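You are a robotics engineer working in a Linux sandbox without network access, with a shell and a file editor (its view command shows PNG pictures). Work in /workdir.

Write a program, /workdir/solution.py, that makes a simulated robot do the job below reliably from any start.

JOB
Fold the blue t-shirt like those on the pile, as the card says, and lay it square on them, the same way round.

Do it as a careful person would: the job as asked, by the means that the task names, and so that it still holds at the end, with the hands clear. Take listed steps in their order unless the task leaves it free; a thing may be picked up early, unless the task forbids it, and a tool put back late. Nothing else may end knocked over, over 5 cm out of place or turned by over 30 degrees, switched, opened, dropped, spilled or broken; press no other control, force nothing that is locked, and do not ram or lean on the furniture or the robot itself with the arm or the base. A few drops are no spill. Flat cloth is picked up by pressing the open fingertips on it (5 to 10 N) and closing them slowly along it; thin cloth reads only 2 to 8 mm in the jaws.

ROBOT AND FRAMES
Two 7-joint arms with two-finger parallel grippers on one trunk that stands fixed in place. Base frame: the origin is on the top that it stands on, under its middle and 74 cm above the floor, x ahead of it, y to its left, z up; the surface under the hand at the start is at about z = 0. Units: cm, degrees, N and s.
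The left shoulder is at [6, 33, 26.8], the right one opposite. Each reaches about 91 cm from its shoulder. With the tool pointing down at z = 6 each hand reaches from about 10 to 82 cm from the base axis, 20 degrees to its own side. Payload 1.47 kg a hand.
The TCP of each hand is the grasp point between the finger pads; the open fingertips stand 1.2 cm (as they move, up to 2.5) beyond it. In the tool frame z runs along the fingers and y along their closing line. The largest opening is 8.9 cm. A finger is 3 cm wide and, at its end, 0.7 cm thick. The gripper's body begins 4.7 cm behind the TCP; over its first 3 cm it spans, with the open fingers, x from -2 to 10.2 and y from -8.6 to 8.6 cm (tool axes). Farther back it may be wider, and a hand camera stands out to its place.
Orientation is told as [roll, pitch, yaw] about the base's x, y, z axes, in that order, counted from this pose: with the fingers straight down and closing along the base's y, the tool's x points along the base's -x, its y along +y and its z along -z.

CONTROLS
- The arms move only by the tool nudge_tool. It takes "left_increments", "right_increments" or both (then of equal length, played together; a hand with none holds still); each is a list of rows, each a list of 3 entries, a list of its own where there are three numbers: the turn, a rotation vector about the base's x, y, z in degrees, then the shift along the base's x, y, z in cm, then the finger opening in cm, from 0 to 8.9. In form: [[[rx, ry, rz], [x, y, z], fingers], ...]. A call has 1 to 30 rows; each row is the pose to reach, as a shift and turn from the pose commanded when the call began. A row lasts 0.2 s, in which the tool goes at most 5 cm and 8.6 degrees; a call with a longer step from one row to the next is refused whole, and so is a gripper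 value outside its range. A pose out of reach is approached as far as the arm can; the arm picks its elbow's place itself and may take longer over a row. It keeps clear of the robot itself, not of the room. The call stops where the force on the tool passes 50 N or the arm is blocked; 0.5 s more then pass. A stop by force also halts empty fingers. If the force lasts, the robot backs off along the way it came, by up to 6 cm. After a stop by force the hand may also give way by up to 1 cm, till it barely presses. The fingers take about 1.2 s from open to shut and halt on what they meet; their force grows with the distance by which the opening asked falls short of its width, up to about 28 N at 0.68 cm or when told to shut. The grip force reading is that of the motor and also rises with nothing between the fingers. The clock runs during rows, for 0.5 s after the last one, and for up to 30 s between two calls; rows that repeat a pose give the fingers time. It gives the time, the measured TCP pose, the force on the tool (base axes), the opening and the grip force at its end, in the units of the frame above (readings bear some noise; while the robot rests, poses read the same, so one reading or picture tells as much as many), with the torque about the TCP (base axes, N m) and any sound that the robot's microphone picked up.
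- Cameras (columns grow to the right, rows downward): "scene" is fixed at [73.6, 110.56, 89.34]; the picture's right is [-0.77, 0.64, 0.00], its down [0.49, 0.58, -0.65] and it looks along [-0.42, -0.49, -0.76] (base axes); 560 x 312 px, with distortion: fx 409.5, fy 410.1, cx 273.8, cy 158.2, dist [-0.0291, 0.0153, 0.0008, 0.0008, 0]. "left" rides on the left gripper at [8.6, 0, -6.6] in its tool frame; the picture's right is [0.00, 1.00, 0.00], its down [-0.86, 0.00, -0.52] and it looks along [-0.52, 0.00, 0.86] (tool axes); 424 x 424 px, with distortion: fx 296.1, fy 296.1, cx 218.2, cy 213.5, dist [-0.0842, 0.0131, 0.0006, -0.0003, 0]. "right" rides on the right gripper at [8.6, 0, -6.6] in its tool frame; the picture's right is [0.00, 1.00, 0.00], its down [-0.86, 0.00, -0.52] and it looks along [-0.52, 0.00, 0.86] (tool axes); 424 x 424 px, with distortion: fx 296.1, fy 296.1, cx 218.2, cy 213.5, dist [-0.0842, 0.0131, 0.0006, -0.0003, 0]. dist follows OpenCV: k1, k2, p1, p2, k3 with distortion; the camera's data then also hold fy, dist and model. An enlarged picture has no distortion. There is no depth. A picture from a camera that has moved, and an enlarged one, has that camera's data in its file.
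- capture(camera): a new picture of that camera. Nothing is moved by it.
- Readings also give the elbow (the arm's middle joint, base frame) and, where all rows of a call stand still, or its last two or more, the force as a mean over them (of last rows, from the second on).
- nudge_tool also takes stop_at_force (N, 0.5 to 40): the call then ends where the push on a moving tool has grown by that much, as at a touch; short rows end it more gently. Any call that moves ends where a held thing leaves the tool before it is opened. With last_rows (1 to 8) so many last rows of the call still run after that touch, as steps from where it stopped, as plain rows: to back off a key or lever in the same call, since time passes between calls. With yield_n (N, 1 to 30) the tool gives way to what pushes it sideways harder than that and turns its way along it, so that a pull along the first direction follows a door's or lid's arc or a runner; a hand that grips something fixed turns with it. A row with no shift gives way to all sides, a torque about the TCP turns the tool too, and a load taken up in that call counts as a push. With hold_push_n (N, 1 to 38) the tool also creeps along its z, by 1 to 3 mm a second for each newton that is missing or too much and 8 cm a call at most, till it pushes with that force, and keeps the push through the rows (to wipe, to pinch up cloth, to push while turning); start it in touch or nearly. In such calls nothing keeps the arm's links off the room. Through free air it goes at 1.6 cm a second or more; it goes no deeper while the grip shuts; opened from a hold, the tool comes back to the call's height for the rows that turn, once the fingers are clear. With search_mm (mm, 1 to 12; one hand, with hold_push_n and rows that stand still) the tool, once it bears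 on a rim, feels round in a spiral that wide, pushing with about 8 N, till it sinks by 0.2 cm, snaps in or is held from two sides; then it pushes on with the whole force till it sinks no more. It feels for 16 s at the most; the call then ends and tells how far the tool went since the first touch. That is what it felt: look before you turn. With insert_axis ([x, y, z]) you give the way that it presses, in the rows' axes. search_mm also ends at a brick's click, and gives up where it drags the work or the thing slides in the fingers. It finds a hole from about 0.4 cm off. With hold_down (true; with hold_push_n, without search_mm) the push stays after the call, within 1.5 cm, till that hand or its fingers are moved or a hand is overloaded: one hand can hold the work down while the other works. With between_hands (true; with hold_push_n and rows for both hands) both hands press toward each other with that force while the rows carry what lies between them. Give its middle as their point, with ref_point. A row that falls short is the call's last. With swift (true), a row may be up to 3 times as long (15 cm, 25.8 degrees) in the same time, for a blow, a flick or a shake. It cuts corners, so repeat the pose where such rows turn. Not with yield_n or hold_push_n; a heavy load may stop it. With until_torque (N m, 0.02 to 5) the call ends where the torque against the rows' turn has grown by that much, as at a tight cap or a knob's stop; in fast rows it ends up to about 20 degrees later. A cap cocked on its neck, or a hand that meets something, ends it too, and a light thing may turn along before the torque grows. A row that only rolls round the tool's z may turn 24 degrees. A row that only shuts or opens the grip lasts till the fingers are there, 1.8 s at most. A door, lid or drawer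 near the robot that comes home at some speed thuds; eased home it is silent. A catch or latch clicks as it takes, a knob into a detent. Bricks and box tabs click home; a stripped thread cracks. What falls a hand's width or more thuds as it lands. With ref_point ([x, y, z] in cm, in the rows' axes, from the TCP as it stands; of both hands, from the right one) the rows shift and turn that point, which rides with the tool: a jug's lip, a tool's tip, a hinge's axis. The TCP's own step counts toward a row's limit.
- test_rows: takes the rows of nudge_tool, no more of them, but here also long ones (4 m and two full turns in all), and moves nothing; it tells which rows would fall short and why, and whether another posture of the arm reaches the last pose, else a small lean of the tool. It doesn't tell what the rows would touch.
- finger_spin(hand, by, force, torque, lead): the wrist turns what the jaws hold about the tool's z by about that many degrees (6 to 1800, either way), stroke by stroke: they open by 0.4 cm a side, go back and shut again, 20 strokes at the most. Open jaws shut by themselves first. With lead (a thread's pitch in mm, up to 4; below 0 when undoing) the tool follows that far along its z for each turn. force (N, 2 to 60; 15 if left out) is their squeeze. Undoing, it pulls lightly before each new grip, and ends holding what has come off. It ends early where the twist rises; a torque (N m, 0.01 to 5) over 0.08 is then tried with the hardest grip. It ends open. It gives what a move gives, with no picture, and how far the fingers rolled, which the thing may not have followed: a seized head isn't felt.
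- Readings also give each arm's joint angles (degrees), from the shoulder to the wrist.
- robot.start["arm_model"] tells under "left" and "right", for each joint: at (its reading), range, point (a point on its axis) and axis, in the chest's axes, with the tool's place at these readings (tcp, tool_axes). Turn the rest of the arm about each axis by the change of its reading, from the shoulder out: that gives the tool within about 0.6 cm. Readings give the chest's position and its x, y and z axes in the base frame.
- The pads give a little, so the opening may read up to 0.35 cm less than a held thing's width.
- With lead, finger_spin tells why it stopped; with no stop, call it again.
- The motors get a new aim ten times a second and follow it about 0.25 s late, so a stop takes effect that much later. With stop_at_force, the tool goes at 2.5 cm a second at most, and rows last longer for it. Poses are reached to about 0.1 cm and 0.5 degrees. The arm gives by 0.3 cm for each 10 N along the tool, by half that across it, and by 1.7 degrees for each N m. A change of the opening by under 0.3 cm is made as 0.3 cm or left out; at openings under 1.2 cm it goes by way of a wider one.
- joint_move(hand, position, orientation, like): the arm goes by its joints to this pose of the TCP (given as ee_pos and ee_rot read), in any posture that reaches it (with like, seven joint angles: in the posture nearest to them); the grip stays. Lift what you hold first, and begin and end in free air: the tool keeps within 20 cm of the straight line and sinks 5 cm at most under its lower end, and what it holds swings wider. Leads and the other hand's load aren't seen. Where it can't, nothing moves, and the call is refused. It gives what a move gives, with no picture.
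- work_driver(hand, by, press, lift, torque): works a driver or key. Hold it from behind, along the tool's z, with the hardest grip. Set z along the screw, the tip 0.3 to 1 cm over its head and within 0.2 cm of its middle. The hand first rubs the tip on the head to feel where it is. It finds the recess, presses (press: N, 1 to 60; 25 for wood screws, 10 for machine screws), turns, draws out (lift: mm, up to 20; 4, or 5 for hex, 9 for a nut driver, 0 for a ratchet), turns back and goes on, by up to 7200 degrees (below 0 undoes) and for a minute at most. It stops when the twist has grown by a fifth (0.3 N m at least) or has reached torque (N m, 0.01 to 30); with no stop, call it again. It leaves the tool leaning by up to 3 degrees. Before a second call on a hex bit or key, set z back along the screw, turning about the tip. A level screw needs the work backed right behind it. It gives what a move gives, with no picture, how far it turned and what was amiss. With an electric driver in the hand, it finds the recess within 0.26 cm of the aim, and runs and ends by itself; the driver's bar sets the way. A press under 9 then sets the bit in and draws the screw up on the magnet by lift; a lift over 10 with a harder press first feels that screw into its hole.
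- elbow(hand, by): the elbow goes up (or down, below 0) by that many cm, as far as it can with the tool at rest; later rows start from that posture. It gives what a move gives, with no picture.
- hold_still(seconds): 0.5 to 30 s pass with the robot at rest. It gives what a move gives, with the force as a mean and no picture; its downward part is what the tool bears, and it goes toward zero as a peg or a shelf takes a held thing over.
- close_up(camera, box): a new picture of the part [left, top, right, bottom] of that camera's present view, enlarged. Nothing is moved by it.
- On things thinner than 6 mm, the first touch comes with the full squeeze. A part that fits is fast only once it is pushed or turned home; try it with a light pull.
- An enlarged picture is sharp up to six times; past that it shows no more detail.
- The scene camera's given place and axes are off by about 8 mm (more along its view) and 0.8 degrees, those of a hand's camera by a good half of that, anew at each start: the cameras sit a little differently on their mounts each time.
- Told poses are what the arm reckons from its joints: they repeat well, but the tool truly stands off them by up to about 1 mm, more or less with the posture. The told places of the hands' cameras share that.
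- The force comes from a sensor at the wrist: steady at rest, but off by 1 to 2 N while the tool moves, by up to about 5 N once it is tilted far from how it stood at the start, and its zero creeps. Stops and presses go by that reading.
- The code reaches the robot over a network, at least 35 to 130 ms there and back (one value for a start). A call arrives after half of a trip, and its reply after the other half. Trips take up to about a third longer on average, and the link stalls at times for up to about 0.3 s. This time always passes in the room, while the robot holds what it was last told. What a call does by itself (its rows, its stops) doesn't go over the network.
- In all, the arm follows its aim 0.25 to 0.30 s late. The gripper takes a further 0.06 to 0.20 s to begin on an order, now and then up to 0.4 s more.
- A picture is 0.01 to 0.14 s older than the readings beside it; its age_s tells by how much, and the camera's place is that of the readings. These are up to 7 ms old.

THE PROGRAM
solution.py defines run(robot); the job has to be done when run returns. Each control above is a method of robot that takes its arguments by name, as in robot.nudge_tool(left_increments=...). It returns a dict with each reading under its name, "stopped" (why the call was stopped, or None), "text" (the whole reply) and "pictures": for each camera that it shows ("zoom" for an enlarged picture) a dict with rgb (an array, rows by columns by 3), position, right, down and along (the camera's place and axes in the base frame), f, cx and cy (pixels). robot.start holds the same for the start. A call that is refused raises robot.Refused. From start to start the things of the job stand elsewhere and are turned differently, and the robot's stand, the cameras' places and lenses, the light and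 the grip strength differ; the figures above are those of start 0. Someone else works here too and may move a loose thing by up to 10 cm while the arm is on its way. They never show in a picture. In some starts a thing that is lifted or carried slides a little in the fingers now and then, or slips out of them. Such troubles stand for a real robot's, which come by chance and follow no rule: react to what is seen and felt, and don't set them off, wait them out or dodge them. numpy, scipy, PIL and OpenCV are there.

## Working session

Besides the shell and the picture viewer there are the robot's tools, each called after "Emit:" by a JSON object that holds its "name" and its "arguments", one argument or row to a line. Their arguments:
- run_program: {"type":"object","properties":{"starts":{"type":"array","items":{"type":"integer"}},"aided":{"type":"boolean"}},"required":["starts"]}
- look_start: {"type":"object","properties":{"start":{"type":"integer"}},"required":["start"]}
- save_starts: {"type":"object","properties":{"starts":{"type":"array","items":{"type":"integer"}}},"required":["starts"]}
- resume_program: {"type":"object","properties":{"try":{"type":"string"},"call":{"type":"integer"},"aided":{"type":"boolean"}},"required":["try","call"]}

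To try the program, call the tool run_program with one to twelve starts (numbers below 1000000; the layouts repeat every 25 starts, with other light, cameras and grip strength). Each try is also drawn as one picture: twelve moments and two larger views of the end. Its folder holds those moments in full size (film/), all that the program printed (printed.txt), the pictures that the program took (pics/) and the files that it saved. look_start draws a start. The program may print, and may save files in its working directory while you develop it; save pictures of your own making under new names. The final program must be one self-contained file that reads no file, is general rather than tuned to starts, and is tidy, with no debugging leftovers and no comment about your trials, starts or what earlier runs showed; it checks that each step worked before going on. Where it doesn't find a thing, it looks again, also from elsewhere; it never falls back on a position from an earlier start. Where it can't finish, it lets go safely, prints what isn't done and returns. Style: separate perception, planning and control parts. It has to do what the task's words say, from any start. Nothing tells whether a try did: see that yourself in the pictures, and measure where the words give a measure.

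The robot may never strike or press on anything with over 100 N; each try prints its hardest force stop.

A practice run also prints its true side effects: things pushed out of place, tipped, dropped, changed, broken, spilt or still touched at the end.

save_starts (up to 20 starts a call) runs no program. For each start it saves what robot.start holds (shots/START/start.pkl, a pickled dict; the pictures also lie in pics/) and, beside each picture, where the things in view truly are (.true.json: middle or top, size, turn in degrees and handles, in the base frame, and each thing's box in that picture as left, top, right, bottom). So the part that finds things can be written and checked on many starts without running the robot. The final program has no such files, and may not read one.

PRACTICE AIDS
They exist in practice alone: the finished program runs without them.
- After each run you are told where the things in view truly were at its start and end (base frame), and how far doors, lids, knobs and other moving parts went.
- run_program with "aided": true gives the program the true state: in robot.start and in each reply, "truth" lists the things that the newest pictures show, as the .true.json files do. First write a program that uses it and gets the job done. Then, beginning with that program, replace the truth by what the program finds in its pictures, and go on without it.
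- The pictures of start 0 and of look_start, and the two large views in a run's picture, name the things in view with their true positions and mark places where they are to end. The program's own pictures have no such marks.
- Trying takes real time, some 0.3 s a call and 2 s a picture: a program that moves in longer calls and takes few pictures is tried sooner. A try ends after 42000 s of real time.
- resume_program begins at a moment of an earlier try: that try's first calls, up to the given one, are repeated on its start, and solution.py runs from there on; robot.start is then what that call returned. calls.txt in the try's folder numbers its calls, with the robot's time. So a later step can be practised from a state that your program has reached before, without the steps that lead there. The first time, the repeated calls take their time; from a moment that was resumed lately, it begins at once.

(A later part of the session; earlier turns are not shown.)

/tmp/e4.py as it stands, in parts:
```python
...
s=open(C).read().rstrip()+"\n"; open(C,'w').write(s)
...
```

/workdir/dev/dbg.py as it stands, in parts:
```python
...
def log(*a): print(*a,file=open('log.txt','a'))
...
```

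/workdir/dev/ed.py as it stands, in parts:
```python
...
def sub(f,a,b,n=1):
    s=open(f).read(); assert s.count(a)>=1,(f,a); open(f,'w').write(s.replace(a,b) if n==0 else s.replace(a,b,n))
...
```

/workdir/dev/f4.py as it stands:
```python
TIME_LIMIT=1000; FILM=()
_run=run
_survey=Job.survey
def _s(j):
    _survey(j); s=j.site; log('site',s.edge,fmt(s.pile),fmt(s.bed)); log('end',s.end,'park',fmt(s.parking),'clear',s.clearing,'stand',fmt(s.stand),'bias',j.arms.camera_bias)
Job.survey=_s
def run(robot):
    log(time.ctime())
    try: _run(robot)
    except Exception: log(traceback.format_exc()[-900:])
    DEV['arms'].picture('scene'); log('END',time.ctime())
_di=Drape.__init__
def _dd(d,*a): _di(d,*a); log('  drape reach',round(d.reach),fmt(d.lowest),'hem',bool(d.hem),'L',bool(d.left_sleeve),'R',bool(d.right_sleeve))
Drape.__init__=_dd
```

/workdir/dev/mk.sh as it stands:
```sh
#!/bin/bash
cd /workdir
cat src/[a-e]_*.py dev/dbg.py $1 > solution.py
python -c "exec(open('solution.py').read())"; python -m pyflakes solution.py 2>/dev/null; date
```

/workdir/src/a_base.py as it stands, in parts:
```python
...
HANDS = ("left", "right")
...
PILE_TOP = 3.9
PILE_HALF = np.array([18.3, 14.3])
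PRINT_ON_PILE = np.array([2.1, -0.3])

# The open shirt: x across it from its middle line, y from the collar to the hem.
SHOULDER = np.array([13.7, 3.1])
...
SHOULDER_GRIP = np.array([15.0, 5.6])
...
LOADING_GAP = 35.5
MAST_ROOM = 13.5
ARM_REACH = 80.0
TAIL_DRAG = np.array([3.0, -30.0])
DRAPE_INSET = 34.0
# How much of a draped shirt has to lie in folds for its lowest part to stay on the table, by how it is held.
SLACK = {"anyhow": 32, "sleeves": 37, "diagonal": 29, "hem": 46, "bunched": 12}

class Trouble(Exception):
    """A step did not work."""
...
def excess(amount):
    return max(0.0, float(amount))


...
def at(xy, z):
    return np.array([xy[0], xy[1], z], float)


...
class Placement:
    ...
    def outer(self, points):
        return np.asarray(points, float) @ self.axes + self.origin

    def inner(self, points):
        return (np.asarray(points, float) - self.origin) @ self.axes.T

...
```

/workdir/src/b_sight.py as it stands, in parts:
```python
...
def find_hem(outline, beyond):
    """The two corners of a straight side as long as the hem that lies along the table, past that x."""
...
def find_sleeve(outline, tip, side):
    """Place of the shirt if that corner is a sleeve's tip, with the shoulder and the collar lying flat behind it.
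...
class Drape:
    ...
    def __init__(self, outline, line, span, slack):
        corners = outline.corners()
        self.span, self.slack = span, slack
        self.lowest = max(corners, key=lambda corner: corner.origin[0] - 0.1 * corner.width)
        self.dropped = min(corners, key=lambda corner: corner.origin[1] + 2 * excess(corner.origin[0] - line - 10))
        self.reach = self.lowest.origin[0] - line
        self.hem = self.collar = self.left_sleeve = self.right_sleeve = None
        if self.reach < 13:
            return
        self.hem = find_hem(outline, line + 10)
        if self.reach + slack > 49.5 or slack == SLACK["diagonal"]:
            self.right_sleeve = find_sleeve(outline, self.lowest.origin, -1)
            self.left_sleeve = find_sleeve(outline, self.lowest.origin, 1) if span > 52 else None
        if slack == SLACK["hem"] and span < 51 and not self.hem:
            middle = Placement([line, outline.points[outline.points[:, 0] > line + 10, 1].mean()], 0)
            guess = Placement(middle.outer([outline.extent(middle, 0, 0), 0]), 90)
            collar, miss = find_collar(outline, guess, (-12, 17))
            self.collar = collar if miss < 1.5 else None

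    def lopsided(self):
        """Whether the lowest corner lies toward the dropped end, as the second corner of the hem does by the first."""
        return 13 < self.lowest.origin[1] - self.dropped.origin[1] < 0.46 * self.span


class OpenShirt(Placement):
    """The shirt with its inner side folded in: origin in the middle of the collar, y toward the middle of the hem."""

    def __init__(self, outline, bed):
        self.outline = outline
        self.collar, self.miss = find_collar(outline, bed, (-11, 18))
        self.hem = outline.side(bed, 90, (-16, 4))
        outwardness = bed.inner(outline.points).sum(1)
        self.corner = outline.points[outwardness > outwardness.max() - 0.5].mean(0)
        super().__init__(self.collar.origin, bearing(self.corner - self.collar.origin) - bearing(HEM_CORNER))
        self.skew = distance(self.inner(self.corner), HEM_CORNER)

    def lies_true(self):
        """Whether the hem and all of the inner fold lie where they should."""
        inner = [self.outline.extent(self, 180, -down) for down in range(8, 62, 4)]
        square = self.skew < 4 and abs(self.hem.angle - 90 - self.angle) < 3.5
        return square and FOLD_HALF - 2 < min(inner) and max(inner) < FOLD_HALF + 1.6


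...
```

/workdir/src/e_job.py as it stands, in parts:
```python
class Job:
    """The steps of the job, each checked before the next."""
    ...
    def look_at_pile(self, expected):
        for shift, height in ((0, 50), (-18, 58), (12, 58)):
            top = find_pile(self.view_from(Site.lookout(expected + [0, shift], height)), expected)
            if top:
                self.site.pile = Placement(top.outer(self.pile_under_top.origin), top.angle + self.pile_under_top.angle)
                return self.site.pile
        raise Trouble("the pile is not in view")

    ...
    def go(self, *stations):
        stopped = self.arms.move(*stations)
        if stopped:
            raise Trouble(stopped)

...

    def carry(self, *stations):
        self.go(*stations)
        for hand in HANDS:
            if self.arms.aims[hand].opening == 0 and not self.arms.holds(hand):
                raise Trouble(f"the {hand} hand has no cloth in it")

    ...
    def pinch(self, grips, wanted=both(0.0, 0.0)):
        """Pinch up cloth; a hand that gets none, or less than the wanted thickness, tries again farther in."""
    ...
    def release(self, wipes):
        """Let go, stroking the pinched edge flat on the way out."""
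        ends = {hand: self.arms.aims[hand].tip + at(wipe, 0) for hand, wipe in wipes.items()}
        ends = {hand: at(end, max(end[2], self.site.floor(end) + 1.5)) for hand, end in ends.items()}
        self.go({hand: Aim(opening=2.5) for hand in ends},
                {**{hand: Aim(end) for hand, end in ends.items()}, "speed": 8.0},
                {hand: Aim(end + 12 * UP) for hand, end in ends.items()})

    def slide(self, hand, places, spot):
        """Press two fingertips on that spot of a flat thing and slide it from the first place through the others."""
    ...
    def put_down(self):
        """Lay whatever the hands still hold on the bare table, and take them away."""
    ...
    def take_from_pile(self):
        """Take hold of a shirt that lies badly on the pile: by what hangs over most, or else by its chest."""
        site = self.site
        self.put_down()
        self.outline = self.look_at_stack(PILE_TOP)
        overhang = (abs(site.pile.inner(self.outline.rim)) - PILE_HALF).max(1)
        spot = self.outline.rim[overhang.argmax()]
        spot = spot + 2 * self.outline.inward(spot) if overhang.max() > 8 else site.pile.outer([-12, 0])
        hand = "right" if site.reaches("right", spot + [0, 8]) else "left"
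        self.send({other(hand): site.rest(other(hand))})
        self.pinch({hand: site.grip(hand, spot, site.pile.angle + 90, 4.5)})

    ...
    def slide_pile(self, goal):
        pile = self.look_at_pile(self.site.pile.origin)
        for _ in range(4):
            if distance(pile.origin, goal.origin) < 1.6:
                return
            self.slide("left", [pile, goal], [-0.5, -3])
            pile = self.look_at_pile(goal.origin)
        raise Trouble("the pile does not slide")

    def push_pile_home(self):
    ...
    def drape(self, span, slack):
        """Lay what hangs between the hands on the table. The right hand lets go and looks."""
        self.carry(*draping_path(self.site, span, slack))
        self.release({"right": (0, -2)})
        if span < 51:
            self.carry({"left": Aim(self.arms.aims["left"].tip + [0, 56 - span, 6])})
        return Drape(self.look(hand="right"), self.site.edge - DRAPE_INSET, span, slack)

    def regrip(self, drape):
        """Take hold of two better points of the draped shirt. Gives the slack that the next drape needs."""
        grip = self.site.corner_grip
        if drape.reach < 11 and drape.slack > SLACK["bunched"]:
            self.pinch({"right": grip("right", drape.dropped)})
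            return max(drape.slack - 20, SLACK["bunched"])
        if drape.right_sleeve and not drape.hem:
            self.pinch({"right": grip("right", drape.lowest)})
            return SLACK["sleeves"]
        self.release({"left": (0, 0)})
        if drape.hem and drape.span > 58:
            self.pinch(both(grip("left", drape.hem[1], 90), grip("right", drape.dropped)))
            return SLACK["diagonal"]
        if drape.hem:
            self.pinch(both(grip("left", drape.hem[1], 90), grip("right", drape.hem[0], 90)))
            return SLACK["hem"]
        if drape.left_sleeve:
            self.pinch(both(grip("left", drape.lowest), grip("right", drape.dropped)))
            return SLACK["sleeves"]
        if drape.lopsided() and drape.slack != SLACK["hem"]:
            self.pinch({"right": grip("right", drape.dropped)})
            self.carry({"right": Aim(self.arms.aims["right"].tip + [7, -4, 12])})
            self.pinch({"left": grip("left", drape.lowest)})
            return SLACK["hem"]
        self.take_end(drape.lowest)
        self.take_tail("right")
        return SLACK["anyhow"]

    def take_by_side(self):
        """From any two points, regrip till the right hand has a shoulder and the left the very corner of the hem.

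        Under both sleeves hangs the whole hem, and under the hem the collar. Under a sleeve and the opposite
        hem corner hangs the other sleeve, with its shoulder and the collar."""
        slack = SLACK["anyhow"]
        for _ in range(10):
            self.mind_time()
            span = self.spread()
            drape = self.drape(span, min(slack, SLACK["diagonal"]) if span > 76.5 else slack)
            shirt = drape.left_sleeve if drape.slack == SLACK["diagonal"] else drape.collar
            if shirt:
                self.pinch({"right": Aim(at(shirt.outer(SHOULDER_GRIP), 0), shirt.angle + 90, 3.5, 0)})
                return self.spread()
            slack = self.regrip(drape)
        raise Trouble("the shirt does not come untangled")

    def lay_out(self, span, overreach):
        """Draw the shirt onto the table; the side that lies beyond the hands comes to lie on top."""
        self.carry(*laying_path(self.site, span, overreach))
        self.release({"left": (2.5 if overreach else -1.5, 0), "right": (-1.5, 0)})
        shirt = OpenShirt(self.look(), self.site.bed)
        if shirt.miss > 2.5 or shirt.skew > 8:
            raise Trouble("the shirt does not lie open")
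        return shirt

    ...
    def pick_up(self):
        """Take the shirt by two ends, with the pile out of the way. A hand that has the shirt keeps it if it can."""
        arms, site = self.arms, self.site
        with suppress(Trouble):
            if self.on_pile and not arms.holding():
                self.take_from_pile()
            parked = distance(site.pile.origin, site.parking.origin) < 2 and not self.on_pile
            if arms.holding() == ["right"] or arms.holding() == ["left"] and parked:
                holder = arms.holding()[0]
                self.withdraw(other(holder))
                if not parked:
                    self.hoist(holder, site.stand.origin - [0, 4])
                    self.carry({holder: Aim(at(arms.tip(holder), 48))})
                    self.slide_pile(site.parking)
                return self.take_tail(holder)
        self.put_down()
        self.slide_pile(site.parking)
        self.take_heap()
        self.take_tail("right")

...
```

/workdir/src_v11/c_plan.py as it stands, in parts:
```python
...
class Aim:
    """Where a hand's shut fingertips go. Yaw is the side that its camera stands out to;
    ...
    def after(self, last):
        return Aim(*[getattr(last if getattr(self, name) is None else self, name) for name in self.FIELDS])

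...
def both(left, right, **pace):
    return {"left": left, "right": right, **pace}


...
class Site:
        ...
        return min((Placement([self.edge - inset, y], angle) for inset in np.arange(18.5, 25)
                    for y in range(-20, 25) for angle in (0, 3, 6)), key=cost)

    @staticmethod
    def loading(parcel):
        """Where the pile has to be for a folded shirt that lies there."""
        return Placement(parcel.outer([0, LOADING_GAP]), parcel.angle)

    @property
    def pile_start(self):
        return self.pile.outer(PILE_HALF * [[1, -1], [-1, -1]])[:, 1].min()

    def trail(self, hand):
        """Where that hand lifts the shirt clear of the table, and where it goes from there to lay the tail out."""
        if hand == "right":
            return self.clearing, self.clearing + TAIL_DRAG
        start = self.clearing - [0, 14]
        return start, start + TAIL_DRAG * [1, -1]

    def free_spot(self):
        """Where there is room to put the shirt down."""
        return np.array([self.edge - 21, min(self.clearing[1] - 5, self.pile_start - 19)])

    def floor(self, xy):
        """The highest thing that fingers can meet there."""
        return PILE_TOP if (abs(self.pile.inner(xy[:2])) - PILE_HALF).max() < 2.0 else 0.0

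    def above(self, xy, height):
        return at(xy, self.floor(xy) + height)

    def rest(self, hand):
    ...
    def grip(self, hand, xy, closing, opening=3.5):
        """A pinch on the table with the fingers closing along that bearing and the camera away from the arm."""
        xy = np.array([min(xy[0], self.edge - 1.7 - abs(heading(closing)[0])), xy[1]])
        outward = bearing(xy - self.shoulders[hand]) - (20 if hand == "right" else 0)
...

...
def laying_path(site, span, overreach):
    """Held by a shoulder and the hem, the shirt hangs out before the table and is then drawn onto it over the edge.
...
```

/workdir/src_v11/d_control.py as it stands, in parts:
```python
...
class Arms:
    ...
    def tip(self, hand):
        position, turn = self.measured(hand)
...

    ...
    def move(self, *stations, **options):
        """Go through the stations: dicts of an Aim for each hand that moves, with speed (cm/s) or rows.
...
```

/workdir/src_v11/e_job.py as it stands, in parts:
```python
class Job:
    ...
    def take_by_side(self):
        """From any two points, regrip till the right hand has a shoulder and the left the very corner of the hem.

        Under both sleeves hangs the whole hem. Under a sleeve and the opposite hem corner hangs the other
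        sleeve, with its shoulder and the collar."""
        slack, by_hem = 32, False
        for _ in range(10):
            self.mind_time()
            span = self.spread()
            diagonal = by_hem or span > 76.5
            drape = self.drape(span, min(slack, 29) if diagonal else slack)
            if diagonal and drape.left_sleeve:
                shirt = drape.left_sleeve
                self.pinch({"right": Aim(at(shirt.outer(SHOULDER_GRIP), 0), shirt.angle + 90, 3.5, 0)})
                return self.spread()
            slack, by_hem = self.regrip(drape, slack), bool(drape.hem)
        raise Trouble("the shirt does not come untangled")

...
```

```bash
cd /workdir; cat > /tmp/sp.py <<'E'
import re,glob
for f in sorted(glob.glob('runs/03[4-6]*/log.txt')+glob.glob('runs/04*/log.txt')):
    L=open(f).read().split('\n'); out=[]
    i=0
    while i<len(L):
        if L[i].startswith('>> slide_pile'):
            g=[float(x) for x in re.findall(r'-?\d+\.\d*',L[i])]; s=[]
            i+=1
            while i<len(L) and not (L[i].startswith('>>') and not L[i].startswith('>> slide ')):
                if '= find_pile' in L[i]:
                    p=[float(x) for x in re.findall(r'-?\d+\.\d*',L[i])]; s.append('(%.1f %.1f %.1f)'%tuple(a-b for a,b in zip(p,g)))
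                i+=1
            if len(s)>1: out.append(' '.join(s))
        else: i+=1
    print(f[5:17],' | '.join(out))
E
python /tmp/sp.py
```

```text
034_start51/ (-1.4 -31.2 4.0) (1.0 -1.4 -2.6) (1.1 -0.7 -4.5) | (1.6 49.0 -6.1) (-1.5 3.0 13.9) (-0.5 0.9 7.2)
034_start53/ (-1.1 -13.7 2.2) (0.7 -1.8 1.4) (0.9 -0.4 -3.4) | (-1.9 50.1 -2.0) (-1.6 2.5 15.5) (-0.8 1.2 10.9)
034_start58/ (-1.9 -32.3 3.0) (0.5 -1.4 -1.9) | (2.4 30.9 -4.8) (0.1 0.9 4.0)
034_start60/ (-2.2 -33.0 1.0) (0.1 -0.8 1.3) | (-0.1 41.5 -0.8) (-0.2 0.1 1.1)
034_start63/ (-2.3 -26.0 5.4) (-0.4 -0.8 1.6) | (-3.1 39.0 -2.1) (0.0 0.5 0.6)
034_start65/ (-5.7 -18.6 -0.7) (-0.8 -1.6 4.6) (-0.1 0.0 0.0) | (5.6 18.5 0.8) (0.2 0.2 0.6)
034_start71/ (-2.5 -16.8 -2.9) (-0.2 -1.0 5.0) | (2.2 15.7 7.4) (0.8 0.5 -1.7)
034_start72/ (-1.7 -21.6 9.2) (0.5 -1.5 2.5) | (0.5 -1.5 2.4) (0.8 0.2 -0.9) | (0.7 50.0 -4.0) (-1.1 2.6 12.6) (-0.4 0.8 8.0)
034_start73/ (-1.7 -25.0 4.2) (0.0 -0.9 0.1) | (1.7 24.0 -4.1) (0.1 0.2 1.1)
034_start75/ (-1.4 -3.2 -4.8) (-0.6 -1.0 -1.4) | (-0.8 57.1 -1.1) (0.2 0.7 -2.7)
034_start81/ (-2.4 -36.0 2.6) (0.3 -0.9 -1.1) | (2.7 35.2 -3.9) (0.1 0.4 -0.1)
034_start86/ (-4.8 -9.6 -0.2) (-1.0 -1.0 5.2) | (3.7 8.5 5.5) (0.4 0.3 0.5)
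035_start111 (-4.5 -9.5 0.1) (-0.3 -0.4 0.3)
035_start25/ (-1.4 -3.5 -4.7) (-0.3 -1.0 -5.7)
035_start52/ (-1.4 -28.8 1.2) (1.1 -1.2 -2.3) (1.1 -0.7 -3.8) | (0.2 49.0 -3.0) (-1.0 2.1 12.2) (-0.6 1.2 9.5)
035_start54/ (-1.4 -11.8 4.5) (0.3 -1.2 0.2) | (-0.9 42.9 -1.0) (-0.7 1.5 6.9) (-0.5 0.7 4.8)
035_start57/ (-2.3 -30.7 -4.9) (0.3 -1.6 3.1) (0.5 -0.5 -1.1) | (1.7 49.9 -5.7) (-1.0 2.5 12.5)
035_start59/ (-2.0 -31.4 1.4) (-0.3 -2.0 5.8) (0.3 0.0 2.4) | (-1.1 39.9 3.6) (-0.1 0.7 2.6)
035_start62/ (-1.3 -28.0 4.1) (-0.2 -0.8 -0.1) | (-0.3 4.5 -5.0) (-0.3 1.1 4.3)
035_start64/ (-2.4 -26.3 -0.6) (0.5 -1.2 -1.2) | (-0.1 42.6 -4.0) (-0.6 1.3 8.6)
035_start67/ (-1.0 -22.5 -3.9) (0.6 -0.6 -1.1) | (0.1 42.4 -6.6) (-0.4 0.5 5.5)
035_start70/ (-2.2 -29.3 -1.9) (0.6 -1.2 -2.3)
035_start90/ (-5.8 -18.6 -0.7) (-0.9 -1.3 4.6) | (0.0 57.7 2.7) (0.2 0.5 -1.0)
035_start98/ (-1.8 -25.0 4.3) (-0.1 -1.0 1.2)
036_start200 (-1.6 -3.3 -4.7) (-0.3 -0.5 -1.0) | (0.0 58.1 -1.9) (-0.1 0.8 2.9)
036_start201 (-1.4 -31.7 4.1) (0.8 -1.1 -2.2) | (-0.7 49.0 0.2) (-1.1 2.8 13.9) (-0.4 1.1 9.0)
036_start203 (-0.8 -13.5 2.0) (1.1 -1.3 -2.3) (1.1 -0.6 -4.9) | (0.1 49.3 -6.6) (-1.5 2.9 13.0) (-0.6 1.0 7.7)
036_start205 (-1.5 -28.0 -2.6) (0.3 -0.4 -0.4) | (-3.2 43.7 1.1) (-0.1 0.4 2.4)
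036_start206 (-0.9 -35.5 2.7) (-0.1 -0.9 -1.0) | (-4.7 40.2 0.1) (0.0 0.5 2.0) | (4.5 -40.6 -1.0) (0.3 -0.3 -1.8) | (1.1 35.2 -4.6) (-0.1 1.0 4.6)
036_start208 (-1.7 -32.4 3.0) (0.5 -1.1 -1.6) | (1.8 50.4 -9.0) (-0.6 1.8 9.5) (-0.3 0.9 6.0)
036_start210 (-2.4 -33.4 0.9) (-0.3 -1.2 4.1) | (1.3 43.0 10.2) (0.4 1.5 5.4)
036_start211 (-4.3 -9.5 -0.2) (-0.8 -1.4 2.9) | (-1.5 57.5 2.7) (0.4 0.5 2.1)
036_start213 (-2.3 -25.8 5.5) (-0.1 -0.9 -2.0) | (0.5 41.2 -10.1) (0.0 0.6 2.0)
036_start216 (-1.5 -26.6 2.1) (0.9 -1.2 -2.2) | (1.2 48.1 -2.5) (-0.9 2.8 11.1) (-0.2 0.8 5.0) | (-0.5 -48.5 5.5) (1.3 -0.6 -3.4) | (2.6 26.0 -5.6) (-0.3 2.1 5.0) (0.0 0.6 1.9)
036_start218 (-2.2 -15.2 -0.9) (0.5 -1.3 -2.0) | (0.4 48.3 -2.9) (-1.3 1.9 13.7) (-1.0 1.2 11.0)
036_start219 (-2.5 -9.8 1.8) (0.0 -1.4 -3.4) | (-3.0 41.1 -5.5) (0.0 0.2 2.2)
040_start302 (-1.5 -28.7 1.2) (1.0 -1.7 -2.8) (1.3 -0.7 -5.7) | (-1.2 49.2 -2.1) (-0.9 2.3 12.0)
040_start304 (-0.8 -11.2 4.4) (0.3 -1.4 -0.4) | (-0.7 41.8 -2.6) (-0.7 0.7 7.8) | (0.3 -41.8 9.8) (0.7 0.0 -0.6)
040_start307 (-1.4 -30.8 -4.8) (0.9 -1.3 -4.2)
040_start309 (-1.9 -31.4 1.4) (-0.1 -1.6 -5.2) (0.5 -0.9 -6.9) | (-1.9 37.9 -0.7) (0.2 0.8 -1.4) | (2.6 -38.2 -4.6) (0.4 -0.4 -0.4)
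040_start312 (-1.0 -27.9 4.0) (-0.2 -1.0 1.9)
040_start314 (-2.2 -26.4 -0.7) (0.2 -1.6 2.9) (0.6 -0.2 -0.9)
040_start315 (-5.7 -18.6 -0.8) (-0.5 -1.1 2.3) | (-4.0 58.2 6.8) (0.3 0.6 2.9) | (3.7 -58.8 -1.5) (0.3 -0.3 -1.7)
040_start317 (-1.7 -22.5 -4.0) (0.2 -0.9 0.6) | (0.5 39.4 -0.4) (0.0 0.3 4.2) | (-0.3 -39.7 5.8) (0.5 0.0 -1.3)
040_start320 (-2.2 -29.4 -1.7) (0.9 -1.5 -3.9) (1.0 -0.7 -5.4) | (0.6 49.7 -7.6) (-1.0 2.2 9.8) (-0.3 0.6 4.9) | (0.3 -49.9 7.1) (1.1 -0.8 -2.3)
040_start322 (-1.8 -21.3 9.1) (0.7 -0.8 0.2)
040_start323 (-1.6 -25.0 4.2) (-0.3 -0.8 1.3)
040_start324 (-2.4 -26.9 -0.2) (0.2 -0.6 -0.5) | (0.0 39.3 -4.2) (-0.2 0.4 1.3) | (-0.1 -39.5 4.9) (0.3 -0.2 -1.0)
041_start400 (-0.7 -3.5 -4.7) (-0.1 -0.4 -1.0) | (-0.8 58.6 -0.5) (0.3 0.3 0.8)
041_start401 (-0.5 -31.7 4.1) (0.7 -1.0 -3.0)
041_start403 (-2.0 -13.7 2.0) (-0.2 -0.7 10.3)
041_start405 (-1.7 -28.1 -2.7) (0.1 -0.7 1.7)
041_start406 (-0.8 -35.9 2.7) (-0.1 -1.0 -0.8)
041_start408 (-1.7 -32.2 3.1) (0.8 -1.0 -1.0) | (0.6 49.2 -7.1) (-0.4 1.1 3.7)
041_start410 (-1.3 -33.0 0.9) (-0.3 -1.2 5.4)
041_start413 (-2.4 -25.8 5.5) (-0.3 -0.7 -0.1) | (-0.1 42.0 -7.2) (0.4 0.9 2.9)
041_start416 (-1.4 -26.5 2.0) (0.9 -1.2 -1.5) | (1.1 47.9 -2.2) (-0.1 2.9 7.3) (0.0 0.2 1.7)
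041_start418 (-2.4 -15.6 -0.9) (0.6 -1.3 1.4) | (0.4 48.4 0.5) (0.0 3.4 3.2) (0.1 0.3 0.6)
041_start419 (-3.0 -10.4 2.0) (-0.3 -1.0 -1.3)
041_start422 (-2.0 -22.0 9.4) (0.6 -1.0 1.7) | (0.5 49.4 -1.4) (0.2 3.5 1.7) (0.1 0.2 0.5)
```

```bash
cd /workdir; cat > /tmp/sp2.py <<'E'
import re,glob,numpy as np
num=lambda s:[float(x) for x in re.findall(r'-?\d+\.?\d*',s)]
for f in sorted(glob.glob('runs/03[4-6]*/log.txt')+glob.glob('runs/04*/log.txt')):
    L=open(f).read().split('\n'); out=[]; pile=None; sp=None
    for i,l in enumerate(L):
        if '= find_pile' in l: pile=num(l)
        if '= spread' in l: sp=num(l)[0]
        if l.startswith('>> lay_out'):
            a=num(l); s=''
            best=None
            for k in L[i+1:i+4]:
                m=re.search(r'\| l \[(.*?)\] F\[(.*?)\]',k)
                if m:
                    p=num(m.group(1)); F=num(m.group(2))
                    if best is None or p[2]<best[0][2]: best=(p,F)
            if best and best[0][2]<5:
                p,F=best; ang=np.radians(pile[2])
                gap=pile[1]-14.3/np.cos(ang)+(p[0]-pile[0])*np.tan(ang)-p[1]
                if gap<3.2: out.append('spread %.1f span %.1f/%d gap %.1f dx %.1f z %.1f Fz %.0f'%(sp,a[0],a[1],gap,p[0]-pile[0],p[2],F[2]))
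    if out: print(f[5:17],' | '.join(out))
E
python /tmp/sp2.py
```

```text
034_start60/ spread 62.5 span 61.5/6 gap 1.8 dx -11.3 z 2.4 Fz 0 | spread 62.0 span 61.0/0 gap 1.8 dx -16.8 z 2.0 Fz -0
034_start63/ spread 62.6 span 61.6/6 gap 1.7 dx -10.6 z 2.5 Fz 0 | spread 61.4 span 60.4/0 gap 2.3 dx -16.1 z 2.1 Fz 1
034_start81/ spread 64.3 span 63.0/6 gap 2.2 dx -14.9 z 2.5 Fz -0
035_start59/ spread 63.3 span 62.3/0 gap 1.3 dx -20.5 z 2.0 Fz 0
035_start62/ spread 62.5 span 61.5/6 gap 2.5 dx -12.6 z 2.5 Fz -0 | spread 63.5 span 62.5/6 gap 1.4 dx -12.6 z 2.5 Fz 0 | spread 64.2 span 63.2/0 gap 0.6 dx -18.2 z 2.1 Fz 0
035_start70/ spread 65.0 span 64.0/0 gap 3.1 dx -17.9 z 2.0 Fz 0
035_start90/ spread 65.4 span 63.0/6 gap 2.6 dx -11.4 z 2.5 Fz 0
036_start205 spread 65.6 span 63.0/6 gap 0.7 dx -8.6 z 3.5 Fz 18
036_start206 spread 63.1 span 62.1/6 gap 2.0 dx -12.8 z 2.4 Fz -0 | spread 64.0 span 63.0/0 gap 1.0 dx -18.1 z 2.1 Fz -0 | spread 64.1 span 63.1/6 gap 1.0 dx -12.7 z 2.5 Fz 0
036_start210 spread 64.9 span 63.0/6 gap -1.0 dx -10.7 z 3.5 Fz 15 | spread 64.1 span 63.0/6 gap -1.1 dx -10.7 z 3.6 Fz 16 | spread 60.7 span 59.7/0 gap 2.0 dx -16.4 z 2.1 Fz -0 | spread 64.8 span 63.0/6 gap -1.0 dx -11.9 z 3.2 Fz 9 | spread 61.9 span 60.9/0 gap -0.0 dx -17.7 z 1.9 Fz 0
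036_start213 spread 63.0 span 62.0/6 gap 1.8 dx -10.8 z 2.5 Fz 0 | spread 61.5 span 60.5/0 gap 3.2 dx -16.5 z 2.0 Fz -0
040_start309 spread 63.4 span 62.4/6 gap 2.1 dx -15.1 z 2.5 Fz -0
040_start312 spread 62.7 span 61.7/6 gap 1.1 dx -12.6 z 3.1 Fz 8 | spread 61.8 span 60.8/0 gap 1.7 dx -18.1 z 2.1 Fz 0 | spread 62.4 span 61.4/6 gap 2.2 dx -12.8 z 2.7 Fz 0 | spread 61.9 span 60.9/0 gap 2.0 dx -18.4 z 2.1 Fz 1
040_start324 spread 62.9 span 61.9/6 gap 1.8 dx -13.0 z 2.5 Fz 0 | spread 62.2 span 61.2/6 gap 2.6 dx -13.0 z 2.5 Fz 0 | spread 63.1 span 62.1/0 gap 1.7 dx -18.5 z 2.1 Fz 0
041_start405 spread 64.3 span 63.0/6 gap 0.1 dx -8.2 z 3.6 Fz 4 | spread 64.0 span 63.0/6 gap 0.9 dx -8.8 z 3.4 Fz 14 | spread 62.2 span 61.2/0 gap 2.4 dx -14.4 z 2.0 Fz -1
041_start406 spread 62.9 span 61.9/0 gap 2.7 dx -18.4 z 2.0 Fz 0
041_start410 spread 61.7 span 60.7/6 gap 1.4 dx -10.0 z 2.6 Fz -0 | spread 62.9 span 61.9/0 gap -0.8 dx -14.4 z 3.5 Fz -4
041_start413 spread 64.7 span 63.0/6 gap 0.5 dx -10.7 z 2.5 Fz 0 | spread 62.1 span 61.1/0 gap 2.3 dx -16.2 z 2.0 Fz -0
041_start418 spread 64.8 span 63.0/6 gap 3.0 dx -14.2 z 2.6 Fz -0
```

```bash
cd /workdir; cat > /tmp/sp3.py <<'E'
import re,glob,numpy as np
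num=lambda s:[float(x) for x in re.findall(r'-?\d+\.?\d*',s)]
np.set_printoptions(precision=1,suppress=True)
for f in sorted(glob.glob('runs/03[3-8]*/log.txt')+glob.glob('runs/04*/log.txt')):
    L=open(f).read().split('\n'); truth=None
    for i,l in enumerate(L):
        if 'TRUTH' in l: truth=np.array(num(l.split('TRUTH')[1].split('C')[0])).reshape(-1,3)
        if l.startswith('>> stack '):
            p=num(l); a=np.radians(p[2]); R=np.array([[np.cos(a),np.sin(a)],[-np.sin(a),np.cos(a)]])
            ops=[];res='ok'; Lp=None
            for k in L[i+1:i+45]:
                m=re.search(r'\| l \[(.*?)\] F\[(.*?)\] o([\d.]+)',k)
                if m and float(m.group(3))<1.5 and num(m.group(1))[2]<3: ops.append((m.group(3),num(m.group(1))[2])); Lp=R@(np.array(num(m.group(1))[:2])-p[:2])
                if k.startswith('!!'): res=k[:50]; break
                if k.startswith('>> tidy'): break
            h=None
            if truth is not None:
                H=(truth[:2,:2]-p[:2])@R.T; h=H[H[:,1].argmax()]
            print(f[5:17],'size',p[3:5],'L',Lp,'hemcorner',h,ops,res)
E
python /tmp/sp3.py
```

```text
034_start51/ size [37.0, 29.4] L [-6.7 12.4] hemcorner [-9.   9.6] [('0.84', 0.8)] ok
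034_start53/ size [36.7, 29.2] L [-7.1 12.1] hemcorner [-8.8  6.4] [('1.03', 0.7)] ok
034_start60/ size [36.0, 29.1] L [-8.2 11.8] hemcorner [-9.3  3. ] [('0.76', 0.9)] ok
034_start63/ size [35.5, 29.0] L [-9.  11.7] hemcorner [-11.2   4.6] [('0.85', 0.7)] ok
034_start72/ size [35.7, 28.2] L [-8.5 11.7] hemcorner [-10.    7.1] [('0.81', 0.6)] ok
034_start75/ size [36.5, 28.5] L [-7.6 11.9] hemcorner [-8.1  5.8] [('0.92', 0.7)] ok
035_start52/ size [37.5, 28.8] L [-6. 11.] hemcorner [-9.1  8.5] [('0.59', 0.7), ('1.08', 0.7)] ok
035_start54/ size [36.2, 28.1] L None hemcorner [-10.    4.1] [] ok
035_start59/ size [36.6, 28.3] L [-7.2 11.9] hemcorner [-9.8  2.9] [('0.71', 0.6)] ok
035_start64/ size [36.1, 29.2] L None hemcorner [-10.5   5.3] [] ok
035_start67/ size [36.5, 29.1] L [-7.4 11.9] hemcorner [-8.4  3. ] [('0.77', 0.7)] ok
035_start90/ size [35.0, 28.8] L [-9.8 11.7] hemcorner [-10.4   7.8] [('0.91', 0.8)] ok
036_start200 size [36.2, 29.2] L [-8.1 12.2] hemcorner None [('0.86', 0.8)] ok
036_start201 size [35.8, 29.1] L [-8.5 12.3] hemcorner None [('0.79', 0.7)] ok
036_start203 size [35.0, 27.8] L [-9.7 11.4] hemcorner None [('0.72', 0.7)] !! check_stack Trouble('the shirt does not lie squ
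036_start205 size [36.4, 29.3] L [-7.5 12. ] hemcorner None [('0.76', 0.7)] ok
036_start206 size [35.1, 30.7] L [-9.2 12.2] hemcorner None [('0.65', 0.5), ('0.79', 0.6)] !! check_stack Trouble('the shirt does not lie squ
036_start208 size [35.2, 28.8] L [-9.3 12.2] hemcorner None [('0.71', 0.7)] ok
036_start210 size [35.9, 29.1] L [-8.3 11.3] hemcorner None [('0.65', 0.7), ('1.15', 0.8)] ok
036_start211 size [35.6, 27.6] L [-9.  11.3] hemcorner None [('0.75', 0.8)] ok
036_start213 size [36.3, 29.1] L [-7.8 11. ] hemcorner None [('0.59', 0.6), ('0.81', 0.8)] ok
036_start216 size [36.3, 28.0] L [-7.8 11.7] hemcorner None [('1.16', 0.7)] !! check_stack Trouble('the shirt does not lie squ
036_start218 size [36.8, 28.2] L [-7. 12.] hemcorner None [('0.75', 0.7)] ok
036_start219 size [34.8, 30.4] L [-9.9 12.3] hemcorner None [('0.93', 0.7)] ok
040_start304 size [36.0, 28.1] L [-8.3 11.6] hemcorner [-9.4  7.9] [('0.72', 0.8)] !! attempt Trouble('forced retry')
040_start309 size [35.7, 29.0] L [-8.5 12.1] hemcorner [-10.2   4.1] [('0.88', 0.7)] !! attempt Trouble('forced retry')
040_start315 size [35.5, 28.4] L [-8.8 11.8] hemcorner [-11.    6.1] [('1.04', 0.8)] !! attempt Trouble('forced retry')
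040_start317 size [34.6, 29.6] L [-10.3  12.2] hemcorner [-12.5   4.1] [('0.67', 0.7)] !! attempt Trouble('forced retry')
040_start320 size [34.6, 28.6] L [-10.3  12.1] hemcorner [-10.9   6. ] [('0.77', 0.7)] !! attempt Trouble('forced retry')
040_start324 size [36.6, 29.6] L [-7.2 11.7] hemcorner [-9.4  4.8] [('0.72', 0.8)] !! check_stack Trouble('the shirt does not lie squ
041_start400 size [35.9, 28.7] L [-7.5 11.7] hemcorner [-11.1   5.8] [('0.83', 0.7)] ok
041_start408 size [35.8, 27.8] L [-7.3 11.7] hemcorner [-10.2   4.6] [('0.8', 0.7)] ok
041_start413 size [35.2, 29.6] L [-8.2 12.5] hemcorner [-9.3  6.4] [('0.8', 0.7)] ok
041_start416 size [36.2, 29.2] L [-6.7 11.8] hemcorner [-8.9  5.4] [('0.72', 0.6)] ok
041_start418 size [36.4, 29.5] L [-6.6 12.4] hemcorner [-9.4  6.3] [('0.72', 0.7)] ok
041_start422 size [36.1, 29.3] L [-7.  10.5] hemcorner [-9.6  3.9] [('0.57', 0.6), ('0.67', 0.9)] !! check_stack Trouble('the shirt does not lie squ
```

```bash
cd /workdir; cp -r src src_v12; cat dev/ed.py; cat > /tmp/x.py <<'E'
from ed import *
sub(A,'"diagonal": 29, "hem": 46, "bunched"','"diagonal": 29, "bunched"')
sub(A,'MAST_ROOM = 13.5\n','MAST_ROOM = 13.5\nFINGER_ROOM = 1.6\n')
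sub(A,'PRINT_ON_PILE = np.array([2.1, -0.3])\n','PRINT_ON_PILE = np.array([2.1, -0.3])\nPRESS_ON_PILE = np.array([-0.5, -3.0])\n')
s=open(B).read()
a=s.index('        self.span, self.slack = span, slack'); b=s.index('class OpenShirt')
s=s[:a]+'''        self.slack = slack
        self.lowest = max(corners, key=lambda corner: corner.origin[0] - 0.1 * corner.width)
        self.dropped = min(corners, key=lambda corner: corner.origin[1] + 2 * excess(corner.origin[0] - line - 10))
        self.reach = self.lowest.origin[0] - line
        self.hem = self.left_sleeve = self.right_sleeve = None
        if self.reach < 13:
            return
        self.hem = find_hem(outline, line + 10) if span > 52 else None
        if self.reach + slack > 49.5 or slack == SLACK["diagonal"]:
            self.right_sleeve = find_sleeve(outline, self.lowest.origin, -1)
            self.left_sleeve = find_sleeve(outline, self.lowest.origin, 1) if span > 52 else None


'''+s[b:]
open(B,'w').write(s)
sub(C,'''    def trail(self, hand):''','''    @property
    def longest_lay(self):
        """How far apart the hands can lay the shirt on its bed, with the left one's fingers clear of the pile."""
        side = self.pile.outer(-PILE_HALF * [[1, 1], [0.33, 1]])[:, 1].min()
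        return side - FINGER_ROOM - 0.1 - self.bed.origin[1] - SHOULDER_GRIP[1]

    def trail(self, hand):''')
sub(C,'''    def floor(self, xy):
        """The highest thing that fingers can meet there."""
        return PILE_TOP if (abs(self.pile.inner(xy[:2])) - PILE_HALF).max() < 2.0 else 0.0

    def above(self, xy, height):
        return at(xy, self.floor(xy) + height)
''','''    def floor(self, xy, within=3.2):
        """The highest thing that fingers can meet there."""
        return PILE_TOP if (abs(self.pile.inner(xy[:2])) - PILE_HALF).max() < within else 0.0

    def above(self, xy, height):
        return at(xy, self.floor(xy) + height)

    def clear(self, tip, height):
        """That place for shut fingertips, raised if need be to that height over what lies there."""
        return at(tip, max(tip[2], self.floor(tip, FINGER_ROOM) + height))
''')
sub(E,'''    def carry(self, *stations):
        self.go(*stations)
''','''    def carry(self, *stations):
        """Move with cloth in the hands, and never so low that they would press on the pile."""
        self.go(*[{key: Aim(self.site.clear(value.tip, 1.0)).after(value) if key in HANDS else value
                   for key, value in station.items()} for station in stations])
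''')
sub(E,'''        ends = {hand: self.arms.aims[hand].tip + at(wipe, 0) for hand, wipe in wipes.items()}
        ends = {hand: at(end, max(end[2], self.site.floor(end) + 1.5)) for hand, end in ends.items()}
''','''        ends = {hand: self.site.clear(self.arms.aims[hand].tip + at(wipe, 0), 1.5) for hand, wipe in wipes.items()}
''')
sub(E,'''            self.slide("left", [pile, goal], [-0.5, -3])
            pile = self.look_at_pile(goal.origin)
        raise Trouble("the pile does not slide")
''','''            self.slide("left", [pile, goal], PRESS_ON_PILE)
            pile = self.look_at_pile(goal.origin)
        raise Trouble("the pile does not slide")

    def park_pile(self):
        """Slide the pile aside. If that leaves barely enough room for the shirt, a second stroke sets it right."""
        site = self.site
        self.slide_pile(site.parking)
        if site.longest_lay < 61.5:
            self.slide("left", [site.pile, site.parking], PRESS_ON_PILE)
            self.look_at_pile(site.parking.origin)
''')
sub(E,'''                    self.slide_pile(site.parking)
''','''                    self.park_pile()
''')
sub(E,'''        self.put_down()
        self.slide_pile(site.parking)
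''','''        self.put_down()
        self.park_pile()
''')
sub(E,'''        if span < 51:
            self.carry({"left": Aim(self.arms.aims["left"].tip + [0, 56 - span, 6])})
''','')
sub(E,'''        if drape.hem and drape.span > 58:
''','''        if drape.hem:
''')
sub(E,'''        if drape.hem:
            self.pinch(both(grip("left", drape.hem[1], 90), grip("right", drape.hem[0], 90)))
            return SLACK["hem"]
''','')
sub(E,'''        if drape.lopsided() and drape.slack != SLACK["hem"]:
            self.pinch({"right": grip("right", drape.dropped)})
            self.carry({"right": Aim(self.arms.aims["right"].tip + [7, -4, 12])})
            self.pinch({"left": grip("left", drape.lowest)})
            return SLACK["hem"]
''','')
sub(E,'''        Under both sleeves hangs the whole hem, and under the hem the collar. Under a sleeve and the opposite
        hem corner hangs the other sleeve, with its shoulder and the collar."""''','''        Under both sleeves hangs the whole hem. Under a sleeve and the opposite hem corner hangs the other
        sleeve, with its shoulder and the collar."""''')
sub(E,'''            shirt = drape.left_sleeve if drape.slack == SLACK["diagonal"] else drape.collar
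            if shirt:
''','''            shirt = drape.left_sleeve
            if shirt and drape.slack == SLACK["diagonal"]:
''')
sub(E,'''        self.carry(*laying_path(self.site, span, overreach))
''','''        *way, landing = laying_path(self.site, min(span, self.site.longest_lay), overreach)
        self.carry(*way)
        self.arms.move(landing, stop_at_force=12.0)
''')
E
cd dev; PYTHONPATH=. python /tmp/x.py; cd ..; grep -n "self.carry(" src/e_job.py
```

```text
import os
os.chdir('/workdir')
def sub(f,a,b,n=1):
    s=open(f).read(); assert s.count(a)>=1,(f,a); open(f,'w').write(s.replace(a,b) if n==0 else s.replace(a,b,n))
def between(f,a,b,new):
    s=open(f).read(); i=s.index(a); j=s.index(b,i) if b else len(s); open(f,'w').write(s[:i]+new+s[j:])
A,B,C,D,E=['src/'+x for x in('a_base.py','b_sight.py','c_plan.py','d_control.py','e_job.py')]
245:            self.carry({"left": Aim(at(corner.origin, 20))}, {"left": Aim(at(spot + [0, 8], 30))},
260:            self.carry({holder: Aim(at((tip[:2] + start) / 2, max(tip[2], 22)))})
261:            self.carry({free: site.rest(free)}, {holder: Aim(at(start, 80), 90, lean=0)},
266:            self.carry({free: site.rest(free)}, {holder: Aim(at(start, 56))}, {"rows": 3},
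276:        self.carry({hand: Aim(at(arms.tip(hand), max(arms.tip(hand)[2], 16))) for hand in HANDS},
285:        self.carry(*draping_path(self.site, span, slack))
329:        self.carry(*way)
342:        self.carry({hand: Aim(at(end - [4, 0], 16)) for hand, end in ends.items()},
375:        self.carry(*turning_over(shirt, self.held_spots(shirt), folds))
382:            self.carry({"left": Aim(self.arms.aims["left"].tip - shift), "speed": 8.0})
393:            self.carry(*rolling_over(shirt, self.held_spots(shirt)["right"], reach))
417:        self.carry(*drawing_back(start, line, self.held_spots(start)))
423:        self.carry(*carrying_over(site, line, self.held_spots(line), travel))
463:        self.carry(*towing(parcel, pile, self.held_spots(parcel)))
490:                    self.carry({holder: Aim(at(arms.tip(holder), 48))})
```

```bash
cd /workdir; nproc; free -g; dev/mk.sh dev/f4.py; for n in 13 23 1; do python dev/mock.py $n 2>&1 | tail -5; grep -E "^!!|Traceback|Error" /tmp/mock/log.txt | head -5; done; for d in runs/039_start23 runs/037_start0 runs/036_start200 runs/036_start210; do head -1 $d/log.txt; grep -o "t=[0-9.]*" $d/log.txt | tail -1; tail -1 $d/log.txt; done; head -5 runs/041_start400/calls.txt; cat runs/041_start400/printed.txt
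```

```text
2
               total        used        free      shared  buff/cache   available
Mem:               3           0           3           0           0           3
Swap:              0           0           0
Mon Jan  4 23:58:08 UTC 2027
[('range', [[-175.0, 175.0], [-116.0, 118.0], [-175.0, 175.0], [-3.0, 181.0], [-175.0, 175.0], [-95.0, 178.0], [-175.0, 175.0]])]
t=165.6
#2 joint real 0 t=165.6 | l [35.6 25.5 56. ] F[-0.2 -0.5  0. ] o7.85 q[13, -31, -1, 89, 2, 102, 13] 
Mon Jan  4 15:39:31 2027
t=112.6
END Mon Jan  4 15:40:34 2027
Mon Jan  4 12:27:41 2027
t=448.0
END Mon Jan  4 13:52:57 2027
Mon Jan  4 12:27:59 2027
t=1117.7
END Mon Jan  4 15:25:35 2027
1 3.3 s joint_move
2 6.9 s joint_move
3 7.0 s capture
4 10.9 s nudge_tool
5 11.0 s capture
Attempt 1 failed: stopped in row 25 (right hand): the held thing left the tool; the commanded pose is now the measured one.
```

```bash
cd /workdir; tail -3 /tmp/mock/log.txt | cut -c1-200; grep -c . /tmp/mock/log.txt; grep -n -A4 ">> lay_out" /tmp/mock/log.txt | cut -c1-220; python dev/mock.py 13; grep -n -A4 -E ">> lay_out|>> park" /tmp/mock/log.txt | cut -c1-220; sed 's/TIME_LIMIT=1000; //' dev/f4.py > dev/f7.py; cat >> dev/f7.py <<'E'
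_pp=Job.park_pile
def _dpp(j): _pp(j); log('  longest lay',round(j.site.longest_lay,1))
Job.park_pile=_dpp
E
dev/mk.sh dev/f7.py; python dev/mock.py 13; grep "longest" /tmp/mock/log.txt
```

```text
#149 nudge real 0 t=380.0 | r [ 58.5 -18.   35. ] F[0. 0. 0.] o4.0 q[35, -8, 5, 115, 0, 73, -139] 
#150 nudge real 0 t=380.8 | r [ 58.5 -18.   35. ] F[0. 0. 0.] o8.9 q[35, -8, 5, 115, 0, 73, -139] 
END Mon Jan  4 23:58:16 2027
258
99:>> lay_out (53.0 6.5)
100-#54 nudge real 0 t=153.0 | l [ 8.7 64.2 13.6] F[0. 0. 0.] o0.82 q[83, -55, -56, 126, -43, 92, -138] | r [ 8.7 12.1  3.9] F[0. 0. 0.] o0.82 q[35, -8, 5, 115, 0, 73, -139] 
101-#55 nudge real 0 t=155.2 | l [ 6.6 64.8  5.7] F[0. 0. 0.] o0.82 q[83, -55, -56, 126, -43, 92, -138] | r [ 2.7 12.1  1.8] F[0. 0. 0.] o0.82 q[35, -8, 5, 115, 0, 73, -139] 
102-#56 nudge real 0 t=156.2 | l [ 8.2 64.8  2.5] F[0. 0. 0.] o0.82 q[83, -55, -56, 126, -43, 92, -138] | r [ 2.7 12.1  1.8] F[0. 0. 0.] o0.82 q[35, -8, 5, 115, 0, 73, -139] touch
103-#57 nudge real 0 t=158.0 | l [10.7 64.8 14.5] F[0. 0. 0.] o2.5 q[83, -55, -56, 126, -43, 92, -138] | r [ 1.2 12.1 13.8] F[0. 0. 0.] o2.5 q[35, -8, 5, 115, 0, 73, -139] 
--
119:>> lay_out (63.5 6.5)
120-#67 nudge real 0 t=187.4 | l [ 6.7 74.7 13.7] F[0. 0. 0.] o0.82 q[83, -55, -56, 126, -43, 92, -138] | r [ 6.7 12.1  3.2] F[0. 0. 0.] o0.82 q[35, -8, 5, 115, 0, 73, -139] 
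121-#68 nudge real 0 t=189.4 | l [ 6.6 75.4  5.7] F[0. 0. 0.] o0.82 q[83, -55, -56, 126, -43, 92, -138] | r [ 2.7 12.1  1.8] F[0. 0. 0.] o0.82 q[35, -8, 5, 115, 0, 73, -139] 
122-#69 nudge real 0 t=190.4 | l [ 8.2 75.4  2.5] F[0. 0. 0.] o0.82 q[83, -55, -56, 126, -43, 92, -138] | r [ 2.7 12.1  1.8] F[0. 0. 0.] o0.82 q[35, -8, 5, 115, 0, 73, -139] touch
123-#70 nudge real 0 t=192.2 | l [10.7 75.4 14.5] F[0. 0. 0.] o2.5 q[83, -55, -56, 126, -43, 92, -138] | r [ 1.2 12.1 13.8] F[0. 0. 0.] o2.5 q[35, -8, 5, 115, 0, 73, -139] 
--
140:>> lay_out (63.5 0.0)
141-#80 nudge real 0 t=221.4 | l [10.7 75.6  4.5] F[0. 0. 0.] o0.82 q[83, -55, -56, 126, -43, 92, -138] | r [10.7 12.1  4.5] F[0. 0. 0.] o0.82 q[35, -8, 5, 115, 0, 73, -139] 
142-#81 nudge real 0 t=222.8 | l [ 4.7 75.6  2.6] F[0. 0. 0.] o0.82 q[83, -55, -56, 126, -43, 92, -138] | r [ 4.7 12.1  2.6] F[0. 0. 0.] o0.82 q[35, -8, 5, 115, 0, 73, -139] touch
143-#82 nudge real 0 t=224.4 | l [ 3.2 75.6 14.6] F[0. 0. 0.] o2.5 q[83, -55, -56, 126, -43, 92, -138] | r [ 3.2 12.1 14.6] F[0. 0. 0.] o2.5 q[35, -8, 5, 115, 0, 73, -139] 
144-#83 nudge real 0 t=228.2 | l [20.4 46.5 56. ] F[0. 0. 0.] o8.9 q[83, -55, -56, 126, -43, 92, -138] | r [ 58.5 -18.   35. ] F[0. 0. 0.] o8.9 q[35, -8, 5, 115, 0, 73, -139] 
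24:>> park_pile ()
25->> slide_pile (<[15.  91.9] 0.0 >)
26-#10 nudge real 0 t=14.4 | l [12.7 65.9 50. ] F[0. 0. 0.] o8.9 q[-48, -28, 25, 124, 12, 81, 152] | r [ 58.7 -14.9  35. ] F[0. 0. 0.] o8.9 q[26, 5, 11, 95, -1, 79, -141] 
27-#11 joint real 0 t=14.4 | l [12.7 65.9 50. ] F[0. 0. 0.] o8.9 q[-48, -28, 25, 124, 12, 81, 152] 
28-  = find_pile <[12.7 65.9] 5.6 >
--
99:>> lay_out (53.0 6.5)
100-#54 nudge real 0 t=150.4 | l [ 4.6 65.1 13.6] F[0. 0. 0.] o0.82 q[-48, -28, 25, 124, 12, 81, 152] | r [ 4.6 13.   3.9] F[0. 0. 0.] o0.82 q[26, 5, 11, 95, -1, 79, -141] 
101-#55 nudge real 0 t=152.6 | l [ 2.5 65.7  5.7] F[0. 0. 0.] o0.82 q[-48, -28, 25, 124, 12, 81, 152] | r [-1.4 13.   1.8] F[0. 0. 0.] o0.82 q[26, 5, 11, 95, -1, 79, -141] 
102-#56 nudge real 0 t=153.6 | l [ 4.1 65.7  2.5] F[0. 0. 0.] o0.82 q[-48, -28, 25, 124, 12, 81, 152] | r [-1.4 13.   1.8] F[0. 0. 0.] o0.82 q[26, 5, 11, 95, -1, 79, -141] touch
103-#57 nudge real 0 t=155.4 | l [ 6.6 65.7 14.5] F[0. 0. 0.] o2.5 q[-48, -28, 25, 124, 12, 81, 152] | r [-2.9 13.  13.8] F[0. 0. 0.] o2.5 q[26, 5, 11, 95, -1, 79, -141] 
--
119:>> lay_out (63.5 6.5)
120-#67 nudge real 0 t=184.6 | l [ 2.6 75.  13.7] F[0. 0. 0.] o0.82 q[-48, -28, 25, 124, 12, 81, 152] | r [ 2.6 13.   3.3] F[0. 0. 0.] o0.82 q[26, 5, 11, 95, -1, 79, -141] 
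121-#68 nudge real 0 t=186.6 | l [ 2.5 75.6  5.7] F[0. 0. 0.] o0.82 q[-48, -28, 25, 124, 12, 81, 152] | r [-1.4 13.   1.8] F[0. 0. 0.] o0.82 q[26, 5, 11, 95, -1, 79, -141] 
122-#69 nudge real 0 t=187.6 | l [ 4.1 75.6  2.5] F[0. 0. 0.] o0.82 q[-48, -28, 25, 124, 12, 81, 152] | r [-1.4 13.   1.8] F[0. 0. 0.] o0.82 q[26, 5, 11, 95, -1, 79, -141] touch
123-#70 nudge real 0 t=189.4 | l [ 6.6 75.6 14.5] F[0. 0. 0.] o2.5 q[-48, -28, 25, 124, 12, 81, 152] | r [-2.9 13.  13.8] F[0. 0. 0.] o2.5 q[26, 5, 11, 95, -1, 79, -141] 
--
140:>> lay_out (63.5 0.0)
141-#80 nudge real 0 t=218.8 | l [ 6.6 75.9  4.5] F[0. 0. 0.] o0.82 q[-48, -28, 25, 124, 12, 81, 152] | r [ 6.6 13.   4.5] F[0. 0. 0.] o0.82 q[26, 5, 11, 95, -1, 79, -141] 
142-#81 nudge real 0 t=220.2 | l [ 0.6 75.9  2.6] F[0. 0. 0.] o0.82 q[-48, -28, 25, 124, 12, 81, 152] | r [ 0.6 13.   2.6] F[0. 0. 0.] o0.82 q[26, 5, 11, 95, -1, 79, -141] touch
143-#82 nudge real 0 t=221.8 | l [-0.9 75.9 14.6] F[0. 0. 0.] o2.5 q[-48, -28, 25, 124, 12, 81, 152] | r [-0.9 13.  14.6] F[0. 0. 0.] o2.5 q[26, 5, 11, 95, -1, 79, -141] 
144-#83 nudge real 0 t=225.6 | l [16.3 47.4 56. ] F[0. 0. 0.] o8.9 q[-48, -28, 25, 124, 12, 81, 152] | r [ 58.7 -14.9  35. ] F[0. 0. 0.] o8.9 q[26, 5, 11, 95, -1, 79, -141] 
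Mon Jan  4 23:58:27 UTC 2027
  longest lay 62.9
```

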